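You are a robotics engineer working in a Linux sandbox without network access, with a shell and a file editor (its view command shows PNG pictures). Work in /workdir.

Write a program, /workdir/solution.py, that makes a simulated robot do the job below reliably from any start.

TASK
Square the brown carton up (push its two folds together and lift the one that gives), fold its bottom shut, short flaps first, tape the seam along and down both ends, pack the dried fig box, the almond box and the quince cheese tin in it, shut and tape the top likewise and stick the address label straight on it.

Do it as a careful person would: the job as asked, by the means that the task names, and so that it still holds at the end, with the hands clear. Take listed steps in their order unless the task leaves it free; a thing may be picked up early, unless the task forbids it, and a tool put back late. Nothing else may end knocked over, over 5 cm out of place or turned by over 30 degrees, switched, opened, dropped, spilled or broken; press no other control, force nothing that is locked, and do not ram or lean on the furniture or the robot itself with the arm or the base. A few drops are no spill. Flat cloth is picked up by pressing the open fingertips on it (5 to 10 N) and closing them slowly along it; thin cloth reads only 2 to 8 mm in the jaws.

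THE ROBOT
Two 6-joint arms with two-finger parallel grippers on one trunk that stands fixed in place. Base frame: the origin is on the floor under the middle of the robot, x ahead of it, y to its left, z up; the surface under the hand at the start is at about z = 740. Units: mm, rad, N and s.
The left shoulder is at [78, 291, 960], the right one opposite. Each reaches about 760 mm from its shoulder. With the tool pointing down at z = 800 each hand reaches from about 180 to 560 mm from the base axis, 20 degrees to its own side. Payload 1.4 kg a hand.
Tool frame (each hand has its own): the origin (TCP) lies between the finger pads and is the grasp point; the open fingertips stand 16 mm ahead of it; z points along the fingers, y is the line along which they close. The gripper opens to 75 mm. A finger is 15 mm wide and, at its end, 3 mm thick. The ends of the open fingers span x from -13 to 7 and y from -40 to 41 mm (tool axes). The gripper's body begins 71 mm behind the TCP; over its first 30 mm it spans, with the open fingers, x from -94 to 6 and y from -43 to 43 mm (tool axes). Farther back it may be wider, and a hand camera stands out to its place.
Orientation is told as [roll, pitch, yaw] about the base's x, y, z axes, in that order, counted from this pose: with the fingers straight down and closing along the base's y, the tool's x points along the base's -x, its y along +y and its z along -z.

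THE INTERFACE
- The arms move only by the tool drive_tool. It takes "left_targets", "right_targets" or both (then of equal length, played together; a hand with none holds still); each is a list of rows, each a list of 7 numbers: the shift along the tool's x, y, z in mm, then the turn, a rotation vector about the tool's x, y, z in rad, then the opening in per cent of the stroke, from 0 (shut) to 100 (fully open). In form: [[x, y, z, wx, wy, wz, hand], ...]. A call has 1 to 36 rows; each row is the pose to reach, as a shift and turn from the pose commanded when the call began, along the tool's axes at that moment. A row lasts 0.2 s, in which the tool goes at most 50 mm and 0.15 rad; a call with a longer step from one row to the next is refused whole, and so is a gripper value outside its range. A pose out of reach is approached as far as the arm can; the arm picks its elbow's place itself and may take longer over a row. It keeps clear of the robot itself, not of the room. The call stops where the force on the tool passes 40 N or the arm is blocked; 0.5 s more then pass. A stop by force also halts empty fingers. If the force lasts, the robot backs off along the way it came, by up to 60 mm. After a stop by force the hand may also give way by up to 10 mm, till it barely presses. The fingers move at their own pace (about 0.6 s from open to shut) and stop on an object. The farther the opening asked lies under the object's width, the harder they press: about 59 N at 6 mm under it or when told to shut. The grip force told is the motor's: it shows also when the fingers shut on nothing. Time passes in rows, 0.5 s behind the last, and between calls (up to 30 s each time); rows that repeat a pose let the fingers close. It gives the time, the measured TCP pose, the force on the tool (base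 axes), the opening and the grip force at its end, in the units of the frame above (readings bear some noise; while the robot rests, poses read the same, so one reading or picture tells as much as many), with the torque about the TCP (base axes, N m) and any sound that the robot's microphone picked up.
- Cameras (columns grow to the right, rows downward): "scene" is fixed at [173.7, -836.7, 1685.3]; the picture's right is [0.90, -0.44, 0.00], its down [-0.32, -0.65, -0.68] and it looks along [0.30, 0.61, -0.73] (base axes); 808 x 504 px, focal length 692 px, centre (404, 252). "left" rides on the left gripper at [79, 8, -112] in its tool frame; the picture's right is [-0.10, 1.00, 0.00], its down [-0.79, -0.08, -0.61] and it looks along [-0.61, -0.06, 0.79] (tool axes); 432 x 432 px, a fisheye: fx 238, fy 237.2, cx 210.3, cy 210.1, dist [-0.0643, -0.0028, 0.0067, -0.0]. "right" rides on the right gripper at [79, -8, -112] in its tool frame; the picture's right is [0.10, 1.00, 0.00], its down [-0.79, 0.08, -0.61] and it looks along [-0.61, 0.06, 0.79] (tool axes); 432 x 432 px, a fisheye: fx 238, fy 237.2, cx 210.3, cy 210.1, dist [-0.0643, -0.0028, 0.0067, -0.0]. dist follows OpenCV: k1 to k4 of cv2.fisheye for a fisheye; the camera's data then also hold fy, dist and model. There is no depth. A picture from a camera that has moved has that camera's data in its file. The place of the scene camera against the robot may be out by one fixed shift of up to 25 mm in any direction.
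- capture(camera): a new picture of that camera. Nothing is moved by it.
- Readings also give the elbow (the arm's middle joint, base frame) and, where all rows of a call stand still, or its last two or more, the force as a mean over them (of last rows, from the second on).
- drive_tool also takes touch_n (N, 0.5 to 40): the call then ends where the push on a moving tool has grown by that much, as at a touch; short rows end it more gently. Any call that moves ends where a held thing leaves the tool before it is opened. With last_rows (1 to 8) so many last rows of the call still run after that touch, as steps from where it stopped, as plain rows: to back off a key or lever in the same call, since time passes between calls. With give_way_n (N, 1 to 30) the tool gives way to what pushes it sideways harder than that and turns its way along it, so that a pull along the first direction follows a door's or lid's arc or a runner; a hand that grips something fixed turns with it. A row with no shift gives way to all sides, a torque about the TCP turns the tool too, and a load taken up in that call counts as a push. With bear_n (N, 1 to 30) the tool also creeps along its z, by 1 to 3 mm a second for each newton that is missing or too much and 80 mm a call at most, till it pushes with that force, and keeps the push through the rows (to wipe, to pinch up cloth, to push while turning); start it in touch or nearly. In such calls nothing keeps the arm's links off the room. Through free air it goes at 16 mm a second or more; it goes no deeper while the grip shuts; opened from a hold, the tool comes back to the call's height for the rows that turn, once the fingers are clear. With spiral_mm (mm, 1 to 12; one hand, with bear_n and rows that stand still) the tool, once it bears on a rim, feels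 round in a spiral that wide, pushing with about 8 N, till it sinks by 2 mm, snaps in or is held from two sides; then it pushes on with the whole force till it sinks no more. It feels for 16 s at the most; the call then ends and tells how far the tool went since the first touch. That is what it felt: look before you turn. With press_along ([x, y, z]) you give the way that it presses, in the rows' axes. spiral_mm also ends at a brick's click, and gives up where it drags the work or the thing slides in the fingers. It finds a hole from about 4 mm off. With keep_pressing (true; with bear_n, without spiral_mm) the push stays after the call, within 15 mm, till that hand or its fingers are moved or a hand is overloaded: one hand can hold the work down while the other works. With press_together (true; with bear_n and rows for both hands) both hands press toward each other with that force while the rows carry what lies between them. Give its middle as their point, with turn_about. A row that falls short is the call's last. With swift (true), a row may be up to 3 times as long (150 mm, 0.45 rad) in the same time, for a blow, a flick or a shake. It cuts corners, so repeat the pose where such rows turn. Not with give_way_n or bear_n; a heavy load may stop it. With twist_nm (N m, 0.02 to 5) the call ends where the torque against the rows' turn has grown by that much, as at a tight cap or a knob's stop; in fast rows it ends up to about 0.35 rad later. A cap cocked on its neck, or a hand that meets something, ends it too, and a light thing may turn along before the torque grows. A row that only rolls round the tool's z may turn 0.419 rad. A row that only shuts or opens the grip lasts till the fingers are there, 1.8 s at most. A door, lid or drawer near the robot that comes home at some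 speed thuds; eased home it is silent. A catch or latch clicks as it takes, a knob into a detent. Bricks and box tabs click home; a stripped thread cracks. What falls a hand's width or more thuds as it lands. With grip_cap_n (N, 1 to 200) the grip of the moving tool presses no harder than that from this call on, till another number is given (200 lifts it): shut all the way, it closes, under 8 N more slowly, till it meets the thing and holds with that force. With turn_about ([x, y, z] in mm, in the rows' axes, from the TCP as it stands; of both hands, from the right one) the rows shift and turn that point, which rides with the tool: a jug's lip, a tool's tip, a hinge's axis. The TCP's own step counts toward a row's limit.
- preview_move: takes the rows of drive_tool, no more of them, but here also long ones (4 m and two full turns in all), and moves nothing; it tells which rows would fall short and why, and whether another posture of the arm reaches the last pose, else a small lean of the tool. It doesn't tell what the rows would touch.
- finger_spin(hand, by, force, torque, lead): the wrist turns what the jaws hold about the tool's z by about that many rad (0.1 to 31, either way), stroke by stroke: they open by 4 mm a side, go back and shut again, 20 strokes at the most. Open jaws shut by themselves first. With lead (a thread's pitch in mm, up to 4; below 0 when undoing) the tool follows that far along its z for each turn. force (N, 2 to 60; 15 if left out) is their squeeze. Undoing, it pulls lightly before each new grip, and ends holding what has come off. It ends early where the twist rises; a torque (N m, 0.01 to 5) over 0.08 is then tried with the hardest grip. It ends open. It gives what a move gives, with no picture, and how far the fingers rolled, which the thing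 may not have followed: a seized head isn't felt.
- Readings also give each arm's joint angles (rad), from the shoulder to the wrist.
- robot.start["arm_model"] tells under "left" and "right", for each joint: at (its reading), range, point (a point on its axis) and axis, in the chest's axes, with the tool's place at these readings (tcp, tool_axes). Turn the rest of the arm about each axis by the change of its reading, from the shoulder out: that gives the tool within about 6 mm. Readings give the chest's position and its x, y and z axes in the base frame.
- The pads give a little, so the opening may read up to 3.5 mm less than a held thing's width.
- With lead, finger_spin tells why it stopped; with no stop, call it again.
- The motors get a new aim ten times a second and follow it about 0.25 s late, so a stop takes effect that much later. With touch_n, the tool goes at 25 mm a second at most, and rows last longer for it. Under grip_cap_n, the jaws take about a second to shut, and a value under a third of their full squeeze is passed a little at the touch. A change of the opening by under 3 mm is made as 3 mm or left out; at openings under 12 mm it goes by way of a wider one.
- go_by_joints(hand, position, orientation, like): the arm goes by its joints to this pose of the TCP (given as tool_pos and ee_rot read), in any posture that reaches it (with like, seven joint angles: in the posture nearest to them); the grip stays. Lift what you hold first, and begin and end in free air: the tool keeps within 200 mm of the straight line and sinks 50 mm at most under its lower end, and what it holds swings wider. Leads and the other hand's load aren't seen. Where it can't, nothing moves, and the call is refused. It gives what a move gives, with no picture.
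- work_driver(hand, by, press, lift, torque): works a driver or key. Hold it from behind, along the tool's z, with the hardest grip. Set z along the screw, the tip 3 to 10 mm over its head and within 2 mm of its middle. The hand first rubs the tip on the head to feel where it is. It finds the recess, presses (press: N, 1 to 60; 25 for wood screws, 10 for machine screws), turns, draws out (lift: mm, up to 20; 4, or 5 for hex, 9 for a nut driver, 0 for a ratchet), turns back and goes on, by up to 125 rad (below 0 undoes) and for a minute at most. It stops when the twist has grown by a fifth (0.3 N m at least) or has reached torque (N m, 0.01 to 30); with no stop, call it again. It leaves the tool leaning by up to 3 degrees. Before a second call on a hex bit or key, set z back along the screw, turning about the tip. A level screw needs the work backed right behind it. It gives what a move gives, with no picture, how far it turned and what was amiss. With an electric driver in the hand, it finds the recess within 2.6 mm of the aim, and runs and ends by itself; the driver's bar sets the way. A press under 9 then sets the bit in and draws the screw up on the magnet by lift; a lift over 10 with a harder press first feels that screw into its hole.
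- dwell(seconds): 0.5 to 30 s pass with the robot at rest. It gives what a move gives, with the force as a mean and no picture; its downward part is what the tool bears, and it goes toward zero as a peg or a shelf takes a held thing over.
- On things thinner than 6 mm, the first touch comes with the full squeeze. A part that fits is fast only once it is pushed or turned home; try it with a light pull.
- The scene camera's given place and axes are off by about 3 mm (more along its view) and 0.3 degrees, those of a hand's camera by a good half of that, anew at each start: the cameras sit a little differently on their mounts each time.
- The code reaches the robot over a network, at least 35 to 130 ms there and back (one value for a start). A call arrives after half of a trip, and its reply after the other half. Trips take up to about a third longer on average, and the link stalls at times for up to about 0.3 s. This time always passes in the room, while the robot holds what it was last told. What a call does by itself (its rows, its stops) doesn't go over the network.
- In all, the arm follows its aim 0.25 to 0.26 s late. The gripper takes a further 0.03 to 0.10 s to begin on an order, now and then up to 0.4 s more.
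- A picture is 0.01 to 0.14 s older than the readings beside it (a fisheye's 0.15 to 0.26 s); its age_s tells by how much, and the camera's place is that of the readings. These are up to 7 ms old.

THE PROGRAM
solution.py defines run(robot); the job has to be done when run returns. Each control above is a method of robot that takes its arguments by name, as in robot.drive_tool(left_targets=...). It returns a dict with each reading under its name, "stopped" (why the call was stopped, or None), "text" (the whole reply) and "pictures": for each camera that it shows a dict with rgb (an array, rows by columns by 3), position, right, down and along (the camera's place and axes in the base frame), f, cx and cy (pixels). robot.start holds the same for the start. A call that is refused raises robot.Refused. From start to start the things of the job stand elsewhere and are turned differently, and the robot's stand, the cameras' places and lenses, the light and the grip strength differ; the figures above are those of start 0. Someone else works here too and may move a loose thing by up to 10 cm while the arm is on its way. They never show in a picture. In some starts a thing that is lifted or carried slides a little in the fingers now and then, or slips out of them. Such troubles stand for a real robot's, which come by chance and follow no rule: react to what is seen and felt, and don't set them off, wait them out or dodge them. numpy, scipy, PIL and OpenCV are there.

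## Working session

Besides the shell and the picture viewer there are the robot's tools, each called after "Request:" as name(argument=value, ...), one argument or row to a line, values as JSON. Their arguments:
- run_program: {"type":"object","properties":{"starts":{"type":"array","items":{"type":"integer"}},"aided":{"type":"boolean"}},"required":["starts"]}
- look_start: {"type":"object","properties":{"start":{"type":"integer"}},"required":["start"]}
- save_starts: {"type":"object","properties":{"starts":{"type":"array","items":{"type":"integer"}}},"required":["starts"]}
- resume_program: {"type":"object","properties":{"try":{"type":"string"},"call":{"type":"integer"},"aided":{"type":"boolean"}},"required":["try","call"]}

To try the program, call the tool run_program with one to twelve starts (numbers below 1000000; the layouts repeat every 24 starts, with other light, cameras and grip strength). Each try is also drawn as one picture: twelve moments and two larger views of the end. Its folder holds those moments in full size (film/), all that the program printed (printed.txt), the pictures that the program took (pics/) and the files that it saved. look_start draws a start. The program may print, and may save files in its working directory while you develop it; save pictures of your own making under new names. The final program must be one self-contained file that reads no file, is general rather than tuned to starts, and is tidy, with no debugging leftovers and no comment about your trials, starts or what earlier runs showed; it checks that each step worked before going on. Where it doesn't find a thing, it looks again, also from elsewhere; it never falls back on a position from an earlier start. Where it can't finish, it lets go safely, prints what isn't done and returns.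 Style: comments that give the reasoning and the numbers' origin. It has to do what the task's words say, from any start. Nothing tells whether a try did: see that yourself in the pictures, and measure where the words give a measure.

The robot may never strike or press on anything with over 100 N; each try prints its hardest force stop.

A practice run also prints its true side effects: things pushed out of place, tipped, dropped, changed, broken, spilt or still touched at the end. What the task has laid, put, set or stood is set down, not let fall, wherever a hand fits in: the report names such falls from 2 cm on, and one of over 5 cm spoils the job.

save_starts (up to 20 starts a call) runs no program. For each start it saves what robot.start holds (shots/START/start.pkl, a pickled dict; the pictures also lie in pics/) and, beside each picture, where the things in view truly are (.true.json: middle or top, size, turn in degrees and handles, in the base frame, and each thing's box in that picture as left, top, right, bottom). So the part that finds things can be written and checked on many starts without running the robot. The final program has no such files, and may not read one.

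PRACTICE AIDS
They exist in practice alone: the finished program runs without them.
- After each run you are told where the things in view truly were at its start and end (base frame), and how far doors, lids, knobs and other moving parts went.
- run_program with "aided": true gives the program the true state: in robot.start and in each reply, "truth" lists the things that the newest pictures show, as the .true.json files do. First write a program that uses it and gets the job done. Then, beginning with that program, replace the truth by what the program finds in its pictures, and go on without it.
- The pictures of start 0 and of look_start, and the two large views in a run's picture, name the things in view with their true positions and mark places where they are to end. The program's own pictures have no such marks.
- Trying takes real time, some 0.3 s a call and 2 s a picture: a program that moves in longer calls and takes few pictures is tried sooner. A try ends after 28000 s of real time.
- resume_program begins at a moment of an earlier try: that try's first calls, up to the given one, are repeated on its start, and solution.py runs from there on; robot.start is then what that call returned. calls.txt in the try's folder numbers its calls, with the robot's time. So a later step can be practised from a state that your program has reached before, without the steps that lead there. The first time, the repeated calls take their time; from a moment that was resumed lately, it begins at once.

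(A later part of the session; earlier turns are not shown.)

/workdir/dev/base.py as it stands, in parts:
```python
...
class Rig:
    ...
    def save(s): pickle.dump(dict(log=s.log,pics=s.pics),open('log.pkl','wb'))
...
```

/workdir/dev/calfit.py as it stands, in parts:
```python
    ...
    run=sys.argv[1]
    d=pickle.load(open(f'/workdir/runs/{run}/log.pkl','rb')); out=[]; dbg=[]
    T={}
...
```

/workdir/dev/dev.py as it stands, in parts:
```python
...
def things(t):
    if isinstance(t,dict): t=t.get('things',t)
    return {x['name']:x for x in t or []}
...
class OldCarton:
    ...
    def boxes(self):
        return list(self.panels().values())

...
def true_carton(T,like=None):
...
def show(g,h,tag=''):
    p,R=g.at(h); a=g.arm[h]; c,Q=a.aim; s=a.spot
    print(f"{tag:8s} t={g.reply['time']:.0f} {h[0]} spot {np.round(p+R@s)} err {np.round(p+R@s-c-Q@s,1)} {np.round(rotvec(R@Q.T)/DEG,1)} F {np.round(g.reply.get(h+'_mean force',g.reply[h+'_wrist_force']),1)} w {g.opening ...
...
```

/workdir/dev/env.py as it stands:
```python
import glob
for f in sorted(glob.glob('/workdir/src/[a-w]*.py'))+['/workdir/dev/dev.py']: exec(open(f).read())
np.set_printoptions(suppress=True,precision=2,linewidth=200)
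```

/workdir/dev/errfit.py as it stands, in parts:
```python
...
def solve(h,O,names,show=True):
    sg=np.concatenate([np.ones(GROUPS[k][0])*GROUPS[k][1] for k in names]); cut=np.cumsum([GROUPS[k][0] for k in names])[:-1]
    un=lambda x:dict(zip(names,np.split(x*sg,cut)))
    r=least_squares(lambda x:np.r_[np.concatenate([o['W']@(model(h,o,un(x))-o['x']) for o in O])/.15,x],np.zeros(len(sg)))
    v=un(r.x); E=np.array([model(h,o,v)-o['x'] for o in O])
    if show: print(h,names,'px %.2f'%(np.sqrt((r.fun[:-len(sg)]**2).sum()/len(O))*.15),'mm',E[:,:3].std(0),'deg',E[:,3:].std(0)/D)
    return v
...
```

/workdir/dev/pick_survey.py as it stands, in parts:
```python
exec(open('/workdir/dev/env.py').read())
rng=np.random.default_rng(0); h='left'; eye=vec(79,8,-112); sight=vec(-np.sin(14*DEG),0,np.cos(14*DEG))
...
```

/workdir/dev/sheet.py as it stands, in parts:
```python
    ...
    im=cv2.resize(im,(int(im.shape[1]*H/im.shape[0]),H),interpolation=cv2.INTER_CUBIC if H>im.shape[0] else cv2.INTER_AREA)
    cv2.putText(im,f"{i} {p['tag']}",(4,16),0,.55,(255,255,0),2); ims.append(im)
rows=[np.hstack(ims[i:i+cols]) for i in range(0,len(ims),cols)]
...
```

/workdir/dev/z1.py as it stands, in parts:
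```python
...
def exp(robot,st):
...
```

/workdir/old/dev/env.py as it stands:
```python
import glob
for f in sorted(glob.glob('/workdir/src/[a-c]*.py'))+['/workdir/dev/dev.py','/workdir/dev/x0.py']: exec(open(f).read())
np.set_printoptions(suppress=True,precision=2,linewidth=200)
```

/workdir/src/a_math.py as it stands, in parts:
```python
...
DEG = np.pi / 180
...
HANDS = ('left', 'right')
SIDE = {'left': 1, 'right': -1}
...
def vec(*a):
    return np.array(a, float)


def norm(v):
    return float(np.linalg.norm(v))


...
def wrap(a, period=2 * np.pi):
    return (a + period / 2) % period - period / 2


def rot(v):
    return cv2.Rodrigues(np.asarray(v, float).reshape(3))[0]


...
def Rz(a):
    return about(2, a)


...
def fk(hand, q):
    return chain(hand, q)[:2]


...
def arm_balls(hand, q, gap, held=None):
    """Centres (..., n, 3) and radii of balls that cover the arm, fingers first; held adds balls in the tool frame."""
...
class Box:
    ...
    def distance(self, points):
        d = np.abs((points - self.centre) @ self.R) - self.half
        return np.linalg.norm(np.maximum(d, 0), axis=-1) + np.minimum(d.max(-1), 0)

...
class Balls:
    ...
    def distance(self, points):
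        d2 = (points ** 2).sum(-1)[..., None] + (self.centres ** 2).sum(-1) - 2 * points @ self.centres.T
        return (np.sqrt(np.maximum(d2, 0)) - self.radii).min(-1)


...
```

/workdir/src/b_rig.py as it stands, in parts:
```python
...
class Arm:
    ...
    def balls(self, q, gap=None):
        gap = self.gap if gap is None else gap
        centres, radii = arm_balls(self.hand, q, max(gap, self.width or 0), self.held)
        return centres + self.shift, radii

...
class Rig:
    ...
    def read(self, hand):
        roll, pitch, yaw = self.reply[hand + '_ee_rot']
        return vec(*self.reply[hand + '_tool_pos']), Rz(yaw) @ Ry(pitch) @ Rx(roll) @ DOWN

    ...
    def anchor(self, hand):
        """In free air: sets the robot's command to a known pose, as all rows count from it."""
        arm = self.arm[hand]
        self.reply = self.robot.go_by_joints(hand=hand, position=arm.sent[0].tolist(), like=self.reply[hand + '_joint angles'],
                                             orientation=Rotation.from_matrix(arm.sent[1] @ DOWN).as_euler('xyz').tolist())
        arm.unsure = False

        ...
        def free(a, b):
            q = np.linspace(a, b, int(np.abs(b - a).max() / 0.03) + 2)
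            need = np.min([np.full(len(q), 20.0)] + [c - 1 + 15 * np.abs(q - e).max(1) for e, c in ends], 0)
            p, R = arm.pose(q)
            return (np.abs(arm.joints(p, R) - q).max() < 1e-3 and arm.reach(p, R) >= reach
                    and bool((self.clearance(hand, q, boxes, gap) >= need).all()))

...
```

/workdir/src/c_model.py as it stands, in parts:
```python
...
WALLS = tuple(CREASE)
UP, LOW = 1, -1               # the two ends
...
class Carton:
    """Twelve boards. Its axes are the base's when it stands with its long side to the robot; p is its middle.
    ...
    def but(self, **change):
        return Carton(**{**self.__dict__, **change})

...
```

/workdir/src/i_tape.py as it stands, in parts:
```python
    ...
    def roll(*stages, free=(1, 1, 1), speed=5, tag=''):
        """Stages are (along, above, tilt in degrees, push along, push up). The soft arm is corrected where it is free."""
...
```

View /workdir/v/s.png

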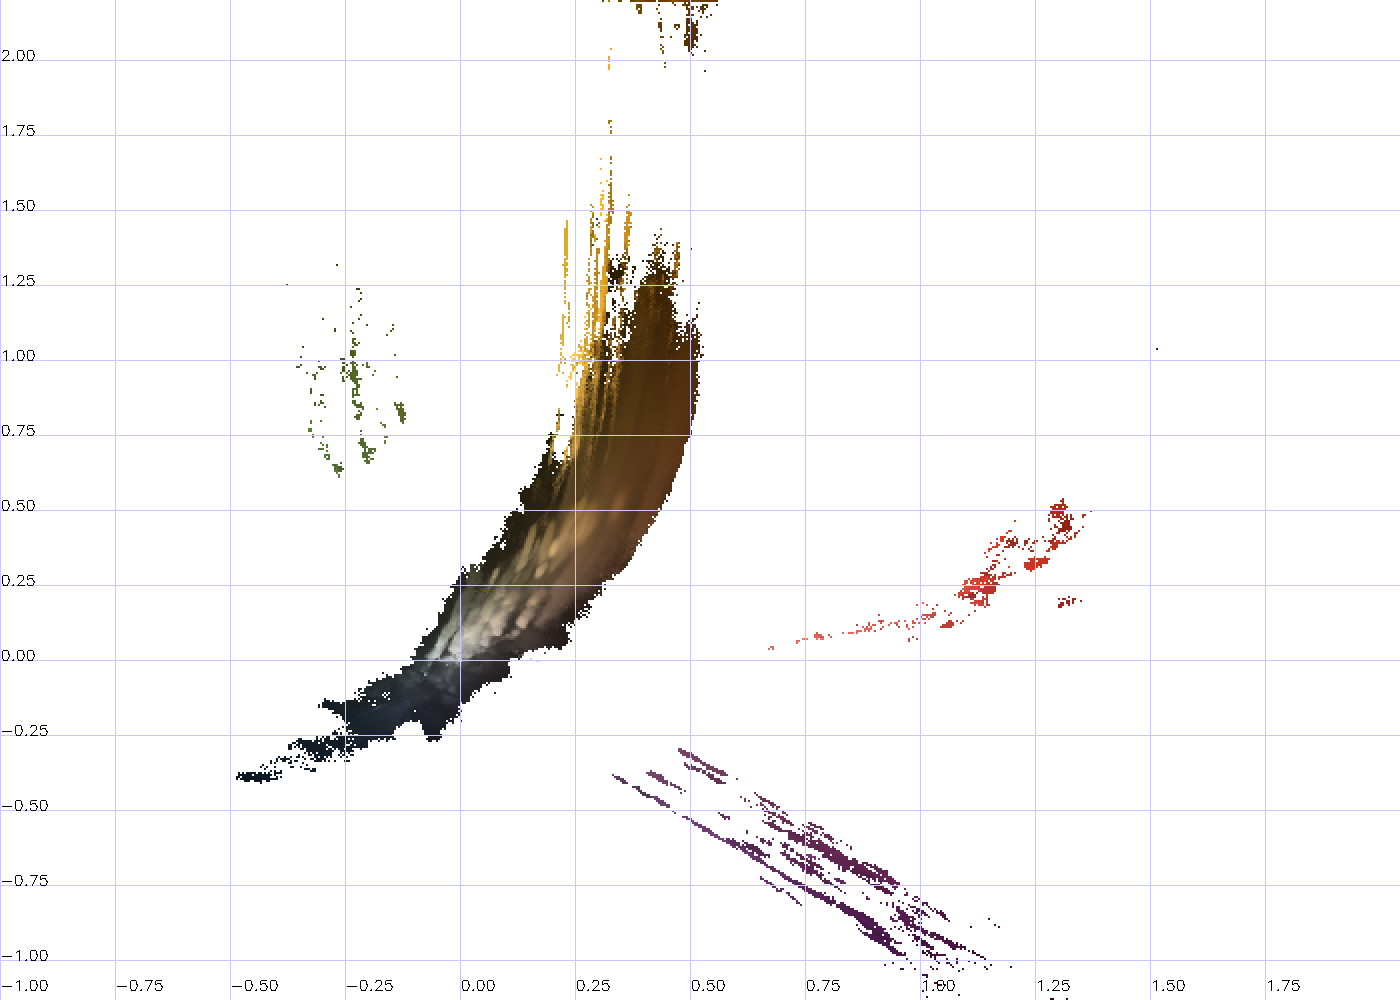

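```bash
cd /workdir && cat > src/d_eye.py <<'E'


# ---------------------------------------------------------------- pictures

BINS = 12                     # directions that edges are sorted by
EYE = {h: vec(79, 8 * SIDE[h], -112) for h in HANDS}


class Picture:
    """A hand camera's picture; p and R are the camera's place and axes (right, down, along)."""

    def __init__(self, data, p, R, balls):
        self.data, self.p, self.R, self.known = data, p, R, {}
        self.light = cv2.GaussianBlur(data['rgb'].astype(np.float32), (0, 0), 0.8)
        red, green, blue = np.moveaxis(np.log(self.light + 6), -1, 0)
        self.tone = np.log(self.light.mean(2) + 12)
        self.redness, self.yellowness = red - green, green - blue
        # What the arms hide, and the corners beyond the lens's circle, are left out.
        hidden = np.zeros(self.tone.shape, np.uint8)
        for centre, uv, radius in zip(balls[0] - p, self.project(balls[0]), balls[1]):
            if centre @ R[:, 2] > 0.35 * norm(centre) and norm(centre) > 1.5 * radius + 20:
                cv2.circle(hidden, tuple(uv.astype(int).tolist()), int(data['f'] * (radius + 2.5) / norm(centre) + 1), 1, -1)
        v, u = np.indices(hidden.shape)
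        self.free = ((cv2.morphologyEx(hidden, cv2.MORPH_CLOSE, np.ones((15, 15))) == 0)
                     & (np.hypot(u - data['cx'], v - data['cy']) < 232))
        self.free[:3] = self.free[-3:] = self.free[:, :3] = self.free[:, -3:] = False

    def bend(self, angle):
        return angle * np.polyval([*self.data['dist'][::-1], 1], angle * angle)

    def project(self, points):
        v, d = (points - self.p) @ self.R, self.data
        aside = np.maximum(np.hypot(v[..., 0], v[..., 1]), 1e-6)
        scale = self.bend(np.arctan2(aside, v[..., 2])) / aside
        return v[..., :2] * scale[..., None] * (d['f'], d['fy']) + (d['cx'], d['cy'])

    def onto(self, uv, height):
        """Where the pixels' rays meet a level plane."""
        d, angles = self.data, np.linspace(0, 1.5, 300)
        xy = (uv - vec(d['cx'], d['cy'])) / (d['f'], d['fy'])
        aside = np.maximum(np.linalg.norm(xy, axis=-1, keepdims=True), 1e-9)
        angle = np.interp(aside, self.bend(angles), angles)
        rays = np.concatenate([xy / aside * np.sin(angle), np.cos(angle)], -1) @ self.R.T
        return self.p + rays * (height - self.p[2]) / np.minimum(rays[..., 2:], -0.05)

    def pixels(self, uv):
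        return tuple(np.clip((uv[..., i] + 0.5).astype(int), 0, self.free.shape[1 - i] - 1) for i in (1, 0))

    def shows(self, points):
        return self.free[self.pixels(self.project(points))]

    def mask(self, colour):
        """The limits lie midway between the things' colours, as seen under many lights."""
        a, b, bright = self.redness, self.yellowness, self.light.max(2)
        brown = (a > 0.05) & (a < 0.62) & (b > 0.17) & self.free
        if colour in ('yellow', 'white'):
            table = np.percentile(bright[brown], 30) if brown.any() else 100
        return self.free & (brown if colour == 'brown' else
                            (a < -0.03) & (b > 0.3) if colour == 'green' else
                            (a > 0.15) & (b < -0.15) if colour == 'purple' else
                            (a > 0.62) & (b > -0.1) & (b < a - 0.2) if colour == 'red' else
                            (a < 0.42) & (b > 0.55 + a) & (bright > 1.25 * table) if colour == 'yellow' else
                            (abs(a) < 0.2) & (abs(b - 0.08) < 0.22) & (bright > 1.15 * table))

    def blobs(self, colour):
        """Outlines of the patches of one colour, the largest first."""
        mask = cv2.morphologyEx(self.mask(colour).astype(np.uint8), cv2.MORPH_CLOSE, np.ones((3, 3)))
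        outlines = cv2.findContours(mask, cv2.RETR_EXTERNAL, cv2.CHAIN_APPROX_NONE)[0]
        return sorted((o for o in outlines if cv2.contourArea(o) > 60), key=cv2.contourArea, reverse=True)

    def edges(self, colour):
        """The edge points beside a colour, and for each direction and pixel the nearest of them."""
        if colour not in self.known:
            self.known[colour] = self.find_edges(colour)
        return self.known[colour]

    def find_edges(self, colour):
        layers = [self.tone] + [0.7 * cv2.GaussianBlur(c, (0, 0), 0.7) for c in (self.redness, 0.5 * self.yellowness)]
        slopes = np.array([[cv2.Sobel(c, cv2.CV_32F, i, 1 - i) / 8 for c in layers] for i in (1, 0)])
        du, dv = np.take_along_axis(slopes, np.hypot(*slopes).argmax(0)[None, None], 1)[:, 0]
        steep = np.hypot(du, dv)
        grain = max(float(np.median(steep[self.mask('brown') | (steep == steep.min())])), 0.005)
        ridge = cv2.Canny((du * 2e4).astype(np.int16), (dv * 2e4).astype(np.int16), 4e4 * grain, 7e4 * grain, L2gradient=True)
        if colour == 'brown':
            beside = cv2.dilate(self.mask(colour).astype(np.uint8), np.ones((5, 5)))
        else:                 # only the patches' outlines count, not the print on them
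            beside = cv2.drawContours(np.zeros_like(ridge), self.blobs(colour), -1, 1, 4)
        v, u = np.nonzero((ridge > 0) & (beside > 0) & self.free)
        across = np.column_stack([du[v, u], dv[v, u]]) / steep[v, u, None]
        before, after = (ndimage.map_coordinates(steep, [v + s * across[:, 1], u + s * across[:, 0]], order=1) for s in (-1, 1))
        peak = np.clip((after - before) / np.maximum(4 * steep[v, u] - 2 * (before + after), 1e-6), -0.7, 0.7)
        spots = np.vstack([(-1e3, -1e3), np.column_stack([u, v]) + across * peak[:, None]])
        nearest = np.zeros((BINS,) + ridge.shape, np.int32)
        for k in range(BINS):
            members = np.nonzero(abs(wrap(np.arctan2(across[:, 1], across[:, 0]) - k * np.pi / BINS, np.pi)) < 0.33)[0]
            sheet = np.ones_like(ridge)
            sheet[v[members], u[members]] = 0
            labels = cv2.distanceTransformWithLabels(sheet, cv2.DIST_L2, 5, labelType=cv2.DIST_LABEL_PIXEL)[1]
            nearest[k] = np.r_[0, members + 1][labels]
        return spots, nearest

    def misses(self, colour, uv, normal):
        """From each pixel to the nearest edge of its direction: the way across the edge, and the squared distance."""
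        spots, nearest = self.edges(colour)
        bins = np.round(np.arctan2(normal[..., 1], normal[..., 0]) * BINS / np.pi).astype(int) % BINS
        way = spots[nearest[(bins, *self.pixels(uv))]] - uv
        across = way[..., 0] * normal[..., 0] + way[..., 1] * normal[..., 1]
        return across, 0.85 * across ** 2 + 0.15 * (way[..., 0] ** 2 + way[..., 1] ** 2)

    def trace(self, points, tangents):
        """Pixels of edge points, the edges' normals there, and weights that are less for foreshortened edges."""
        uv = self.project(points)
        step = self.project(points + 0.1 * tangents) - uv
        length = np.maximum(np.hypot(step[..., 0], step[..., 1]), 1e-9)
        return uv, step[..., ::-1] * (-1, 1) / length[..., None], np.minimum(length * 2, 1) * self.free[self.pixels(uv)]


def cast(origin, rays, boxes):
    """How far each ray goes till it meets a box, and that face's normal."""
    far, normal = np.full(len(rays), 1e4), np.zeros_like(rays)
    for box in boxes:
        o, d = (origin - box.centre) @ box.R, rays @ box.R + 1e-12
        enter = -o / d - box.half / abs(d)
        t = enter.max(1)
        hit = np.nonzero((t < (-o / d + box.half / abs(d)).min(1)) & (t > 0) & (t < far))[0]
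        far[hit], normal[hit] = t[hit], box.R.T[enter[hit].argmax(1)]
    return far, normal


def visible(picture, points, tangents, solids):
    """Which edge points can be seen: not hidden, and with another face or a drop on one side."""
    seen = picture.shows(points)
    if not solids:
        return seen
    index = np.nonzero(seen)[0]
    sight = points[index] - picture.p
    aside = np.cross(sight, tangents[index])
    aside *= 0.5 / np.maximum(np.linalg.norm(aside, axis=1, keepdims=True), 1e-9)
    reach = np.linalg.norm(sight, axis=1)
    (a, face_a), (b, face_b) = (cast(picture.p, (sight + s * aside) / reach[:, None], solids) for s in (1, -1))
    seen[index] = (abs(np.minimum(a, b) - reach) < 2) & ((abs((face_a * face_b).sum(1)) < 0.97) | (abs(a - b) > 5))
    return seen


def box_shape(boxes):
    """A shape is its edge points, the steps between them, and the solids that hide some of them."""
    points, tangents = [], []
    for box in boxes:
        for axis in np.nonzero(box.half > 5)[0]:
            count = int(box.half[axis] / 3.5)
            ends = box.half * np.roll([(0, 1, 1), (0, 1, -1), (0, -1, 1), (0, -1, -1)], axis, 1) @ box.R.T
            step = box.R[:, axis] * 2 * box.half[axis] / count
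            points.append((box.centre + ends[:, None] + np.outer(np.arange(count) + (1 - count) / 2, step)).reshape(-1, 3))
            tangents.append(np.broadcast_to(step, (4 * count, 3)))
    return np.vstack(points), np.vstack(tangents), boxes


def sweep(picture, colour, shape, pivot, reach, turn, step, count=3):
    """The best few shifts on the table and turns about the pivot, of a grid that goes this far each way."""
    points, tangents, solids = shape
    seen = np.nonzero(visible(picture, points, tangents, solids) | ~picture.shows(points) & (reach > 60))[0]
    seen = seen[::len(seen) // 90 + 1]
    points, tangents = points[seen] - pivot, tangents[seen]
    if len(seen) < 5:
        return [np.zeros(3)]
    line = np.arange(-(reach // step), reach // step + 1) * step
    shifts = np.array([(x, y, 0) for x in line for y in line])
    yaws = np.linspace(-turn, turn, 2 * int(turn * np.linalg.norm(points[:, :2], axis=1).mean() / step / 1.4) + 1)
    blur = 0.6 * step * picture.data['f'] / norm(pivot - picture.p)
    scores = []
    for yaw in yaws * (len(yaws) > 1):
        uv, normal, weight = picture.trace(pivot + points @ Rz(yaw).T + shifts[:, None], tangents @ Rz(yaw).T)
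        scores.append((weight * (np.exp(-picture.misses(colour, uv, normal)[1] / (2 * blur ** 2)) - 0.25)).sum(1))
    scores = np.reshape(scores, (len(yaws), len(line), len(line)))
    peaks = np.argwhere(scores == ndimage.maximum_filter(scores, 3))
    peaks = peaks[np.argsort(-scores[tuple(peaks.T)])[:count]]
    return [vec(line[i], line[j], yaws[k] * (len(yaws) > 1)) for k, i, j in peaks]


def refine(picture, colour, shape, x, spread, blur=4.0, tries=6):
    """Fits the numbers x of shape(x) to the picture's edges; spread is how far each may well be off.

    Returns them with their covariance, the length of edge that was matched, and its share of all that should show.
    """
    x, spread, rng = np.array(x, float), np.asarray(spread, float), np.random.default_rng(0)
    moved = np.zeros(len(x))
    for blurs, count in ((np.geomspace(blur, 0.9, 7), tries), ((1.2, 0.9, 0.7, 0.7), 1)):
        points, tangents, solids = shape(x + moved * spread)
        seen = visible(picture, points, tangents, solids)
        uv, normal, weight = picture.trace(points[seen], tangents[seen])
        slope = np.stack([picture.project(shape(x + (moved + e) * spread)[0][seen]) - uv
                          for e in np.eye(len(x)) * 0.01], -1) * 100
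        pull = np.einsum('ni,nik->nk', normal, slope)
        # The boards' double edges can be mistaken for each other, so several nearby guesses are followed down.
        stiffness = np.maximum(np.sqrt((pull ** 2 * weight[:, None]).sum(0) / max(weight.sum(), 1)), 1e-9)
        steps = rng.normal(size=(count, len(x))) * np.minimum(0.6, blur / 2 / stiffness) * (np.arange(count) > 0)[:, None]
        for width in blurs:
            across, miss = picture.misses(colour, uv + np.einsum('nik,ck->cni', slope, steps), normal)
            match = weight * np.exp(-miss / (2 * width ** 2))
            trust = match / (8 * width ** 2)              # neighbouring points do not err independently
            normals = np.einsum('cn,nj,nk->cjk', trust, pull, pull, optimize=True) + np.eye(len(x))
            steps = steps + np.linalg.solve(normals, ((trust * across) @ pull - moved - steps)[..., None])[..., 0]
        best = np.argmax(match.sum(1) / 8 - ((moved + steps) ** 2).sum(1) / 2)
        moved = moved + steps[best]
    matched = float(weight @ (miss[best] < 1.5))
    return Fit(x + moved * spread, np.linalg.inv(normals[best]) * np.outer(spread, spread), matched,
               matched / max(weight.sum(), 1))


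class Fit:
    def __init__(self, x, covariance, matched, share):
        self.x, self.covariance, self.matched, self.share = x, covariance, matched, share
        self.score = matched * (1 - 0.3 / max(share, 1e-3))      # three edge points in ten match by chance
E
cat > dev/vis.py <<'E'
exec(open('/workdir/dev/env.py').read())
import sys,time
from PIL import Image
cv2.setNumThreads(1)
def load(run): return pickle.load(open(glob.glob(f'/workdir/runs/{run}*/log.pkl')[0] if 'start' not in run else f'/workdir/runs/{run}/log.pkl','rb'))
def picture(p,cal=None):
    B=[]
    for h in HANDS:
        c,r=arm_balls(h,p['q'][h],p['gap'][h]); c=c+p['at'][h][0]-fk(h,p['q'][h])[0]
        B.append((c,r))
    return Picture(p,p['position'],np.column_stack([p['right'],p['down'],p['along']]),(np.vstack([b[0] for b in B]),np.concatenate([b[1] for b in B])))
def draw(pic,shapes,colour='brown',k=2,text='',edges=False):
    im=cv2.resize(pic.data['rgb'],None,fx=k,fy=k,interpolation=cv2.INTER_CUBIC)
    f=cv2.resize(pic.free.astype(np.uint8),None,fx=k,fy=k,interpolation=0); im[(f==0),2]=np.clip(im[(f==0),2].astype(int)+50,0,255)
    px=lambda u:(int((u[0]+.5)*k),int((u[1]+.5)*k))
    if edges:
        for u in pic.edges(colour)[0][1:]: im[min(px(u)[1],432*k-1),min(px(u)[0],432*k-1)]=(0,255,255)
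    for s in shapes:
        col=colour
        if isinstance(s[0],str): col,s=s
        P,T,S=s; v=visible(pic,P,T,S); uv,n,w=pic.trace(P[v],T[v]); m=pic.misses(col,uv,n)[1]
        for u,mm in zip(uv,m): cv2.circle(im,px(u),1,(0,255,0) if mm<1.5 else (255,0,0),-1)
    cv2.putText(im,text,(4,18),0,.6,(255,255,0),2); return im
def sheet(ims,cols):
    rows=[np.hstack(ims[i:i+cols]) for i in range(0,len(ims),cols)]; W=max(r.shape[1] for r in rows)
    Image.fromarray(np.vstack([np.pad(r,((0,0),(0,W-r.shape[1]),(0,0))) for r in rows])).save('/workdir/v/s.png')
E
cat > dev/v1.py <<'E'
exec(open('/workdir/dev/vis.py').read())
d=load('057'); ims=[]
print([(i,p['tag']) for i,p in enumerate(d['pics']) if p['cam']!='scene'])
for i in map(int,sys.argv[1:]):
    p=d['pics'][i]; c=true_carton(things(p['truth']),Carton(**p['prior'])); t=time.time(); pic=picture(p)
    def shape(x): return box_shape(c.but(p=c.p+x[:3],R=rot(x[3:6])@c.R,skew=c.skew+x[6],flaps={**c.flaps,**{(UP,w):c.flaps[UP,w]+a for w,a in zip(WALLS,x[7:])}}).boxes())
    pic.edges('brown'); t1=time.time()
    f=refine(pic,'brown',shape,np.zeros(11),np.r_[5,5,2,.007,.007,.02,.02,[.05]*4]); print(i,p['tag'],f.x[:3],f.x[3:]/DEG,round(f.matched),round(f.share,2),round(t1-t,2),round(time.time()-t1,2))
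    ims.append(draw(pic,[shape(f.x)],text=f"{i} {p['tag']}",edges=True))
sheet(ims,2)
E
export OMP_NUM_THREADS=1; python3 dev/v1.py 2 5 | cut -c1-1500
```

```text
[(0, 'flap'), (1, 'shifted'), (2, 'over fig'), (3, 'held fig'), (4, 'over carton'), (5, 'half'), (6, 'down'), (8, 'packed'), (10, 'over almond'), (11, 'held almond'), (12, 'over carton'), (13, 'half'), (14, 'down'), (16, 'packed'), (18, 'flap'), (19, 'shifted'), (20, 'over tin'), (21, 'held tin'), (22, 'over carton'), (23, 'half'), (24, 'down'), (26, 'packed'), (28, 'edge'), (30, 'free'), (31, 'over'), (32, 'down'), (33, 'squeezed'), (34, 'free'), (35, 'edge'), (37, 'free'), (38, 'over'), (39, 'down'), (40, 'squeezed'), (41, 'free'), (42, 'flap'), (43, 'long'), (44, 'free'), (45, 'edge'), (47, 'free'), (48, 'straddle'), (49, 'shut'), (50, 'gun'), (51, 'held'), (52, 'ready'), (53, 'edge'), (57, 'wall')]
2 over fig [-1.64  1.21 -0.77] [-0.03  0.04 -0.03 -0.16  0.    0.    0.    0.  ] 24 0.68 0.09 0.03
5 half [ 2.35 -0.52 -1.09] [-0.1   0.08 -0.2   0.22 -0.43 -0.09 -0.49 -0.16] 180 0.73 0.07 0.04
```

```bash
cd /workdir && export OMP_NUM_THREADS=1; python3 dev/v1.py 0 28 34 48 | tail -4| cut -c1-300
```

```text
0 flap [ 0.18 -0.8  -2.22] [-0.01  0.09  0.18  0.26  0.39 -0.23 -0.27 -0.72] 131 0.86 0.07 0.04
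28 edge [0.81 0.44 1.07] [-0.1   0.08  0.11  0.09  0.42  0.08 -0.02  0.13] 175 0.77 0.06 0.04
34 free [ 0.15 -0.85  1.28] [ 0.02  0.02  0.21 -0.23  0.65 -0.04 -0.78  0.21] 148 0.81 0.06 0.04
48 straddle [ 0.41 -1.97 -2.46] [-0.25 -0.04 -0.23  0.36  0.99 -0.75 -0.24 -0.84] 172 0.67 0.06 0.04
```

View /workdir/v/s.png

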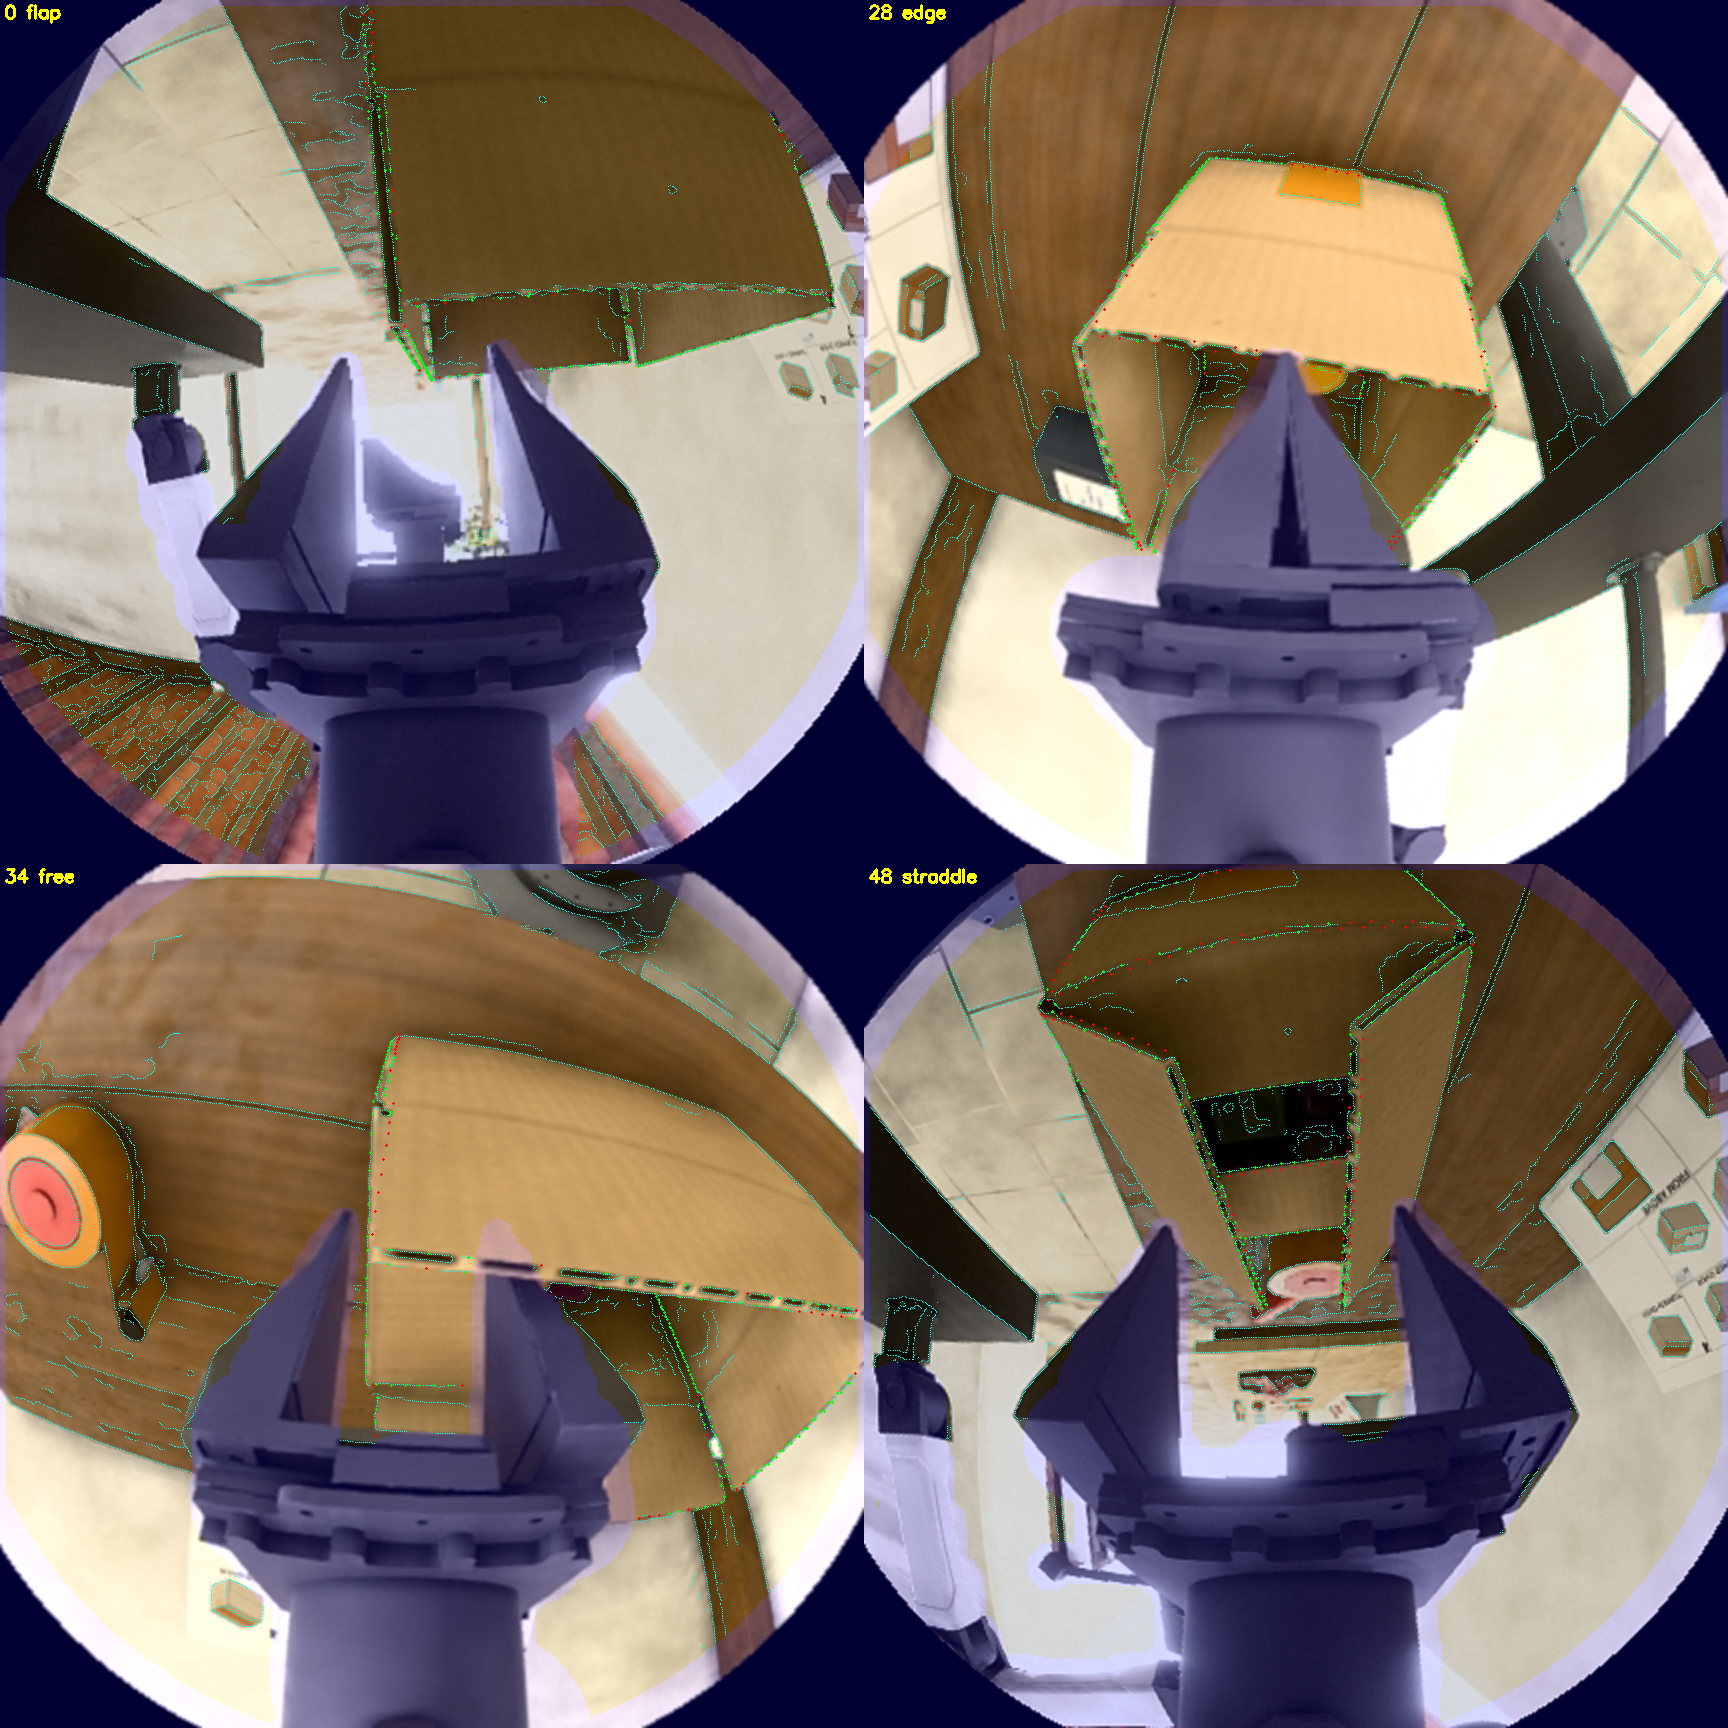

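```bash
cd /workdir && sed -i 's/int(data\[.f.\] \* (radius + 2.5) \/ norm(centre) + 1)/int(data["f"] * (1.3 * radius + 1.5) \/ norm(centre) + 1)/' src/d_eye.py && sed -i "s/data\[\"f\"\]/data['f']/" src/d_eye.py && cat > dev/v2.py <<'E'
exec(open('/workdir/dev/vis.py').read())
def alltruth(d):
    T={}
    for p in [d['start']]+d['pics']: T.update(things(p['truth']))
    return T
d=load('059_start'+sys.argv[1]); T=alltruth(d)
for k in ('red tape gun','label feeder','address label','quince cheese tin','dried fig box','almond box'): print({a:b for a,b in T[k].items() if a!='box'})
ims=[]
for a in sys.argv[2:]:
    i,c=a.split(':'); x0,y0,w=map(int,c.split(',')); ims.append(cv2.resize(d['pics'][int(i)]['rgb'][y0:y0+w,x0:x0+w],(560,560),interpolation=cv2.INTER_CUBIC))
sheet(ims,3)
E
python3 dev/v2.py 13 6:50,0,220 5:170,0,180 7:270,60,160 10:250,0,160 8:30,70,220 12:160,60,180; python3 - <<'E'
import pickle,glob,cv2,numpy as np
from PIL import Image
d=pickle.load(open(glob.glob('/workdir/runs/057*/log.pkl')[0],'rb'))
a=np.array(Image.open('/workdir/v/s.png'))
b=np.hstack([cv2.resize(d['pics'][i]['rgb'],(560,560),interpolation=cv2.INTER_CUBIC) for i in (50,52,20)])
Image.fromarray(np.vstack([a,b])).save('/workdir/v/s.png')
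E
```

```text
{'name': 'red tape gun', 'centre': [458.0, -453.0, 769.0], 'size': [307.0, 125.0, 58.0], 'yaw': -14.0, 'tilt': 0, 'foot_top_z': [740.0, 798.0], 'handles': [[363.0, -446.0, 769.0]]}
{'name': 'label feeder', 'centre': [608.0, 187.0, 777.0], 'size': [120.0, 118.0, 75.0], 'yaw': -107.0, 'tilt': 0, 'foot_top_z': [740.0, 815.0]}
{'name': 'address label', 'centre': [583.0, 195.0, 815.0], 'size': [76.0, 114.0, 0.0], 'yaw': -107.0, 'tilt': 0, 'foot_top_z': [814.0, 816.0]}
{'name': 'quince cheese tin', 'centre': [321.0, -308.0, 762.0], 'size': [52.0, 52.0, 44.0], 'yaw': -108.0, 'tilt': 0, 'foot_top_z': [740.0, 784.0]}
{'name': 'dried fig box', 'centre': [456.0, 193.0, 758.0], 'size': [100.0, 52.0, 36.0], 'yaw': -76.0, 'tilt': 0, 'foot_top_z': [740.0, 776.0]}
{'name': 'almond box', 'centre': [374.0, 364.0, 757.0], 'size': [85.0, 50.0, 34.0], 'yaw': 57.0, 'tilt': 0, 'foot_top_z': [740.0, 774.0]}
```

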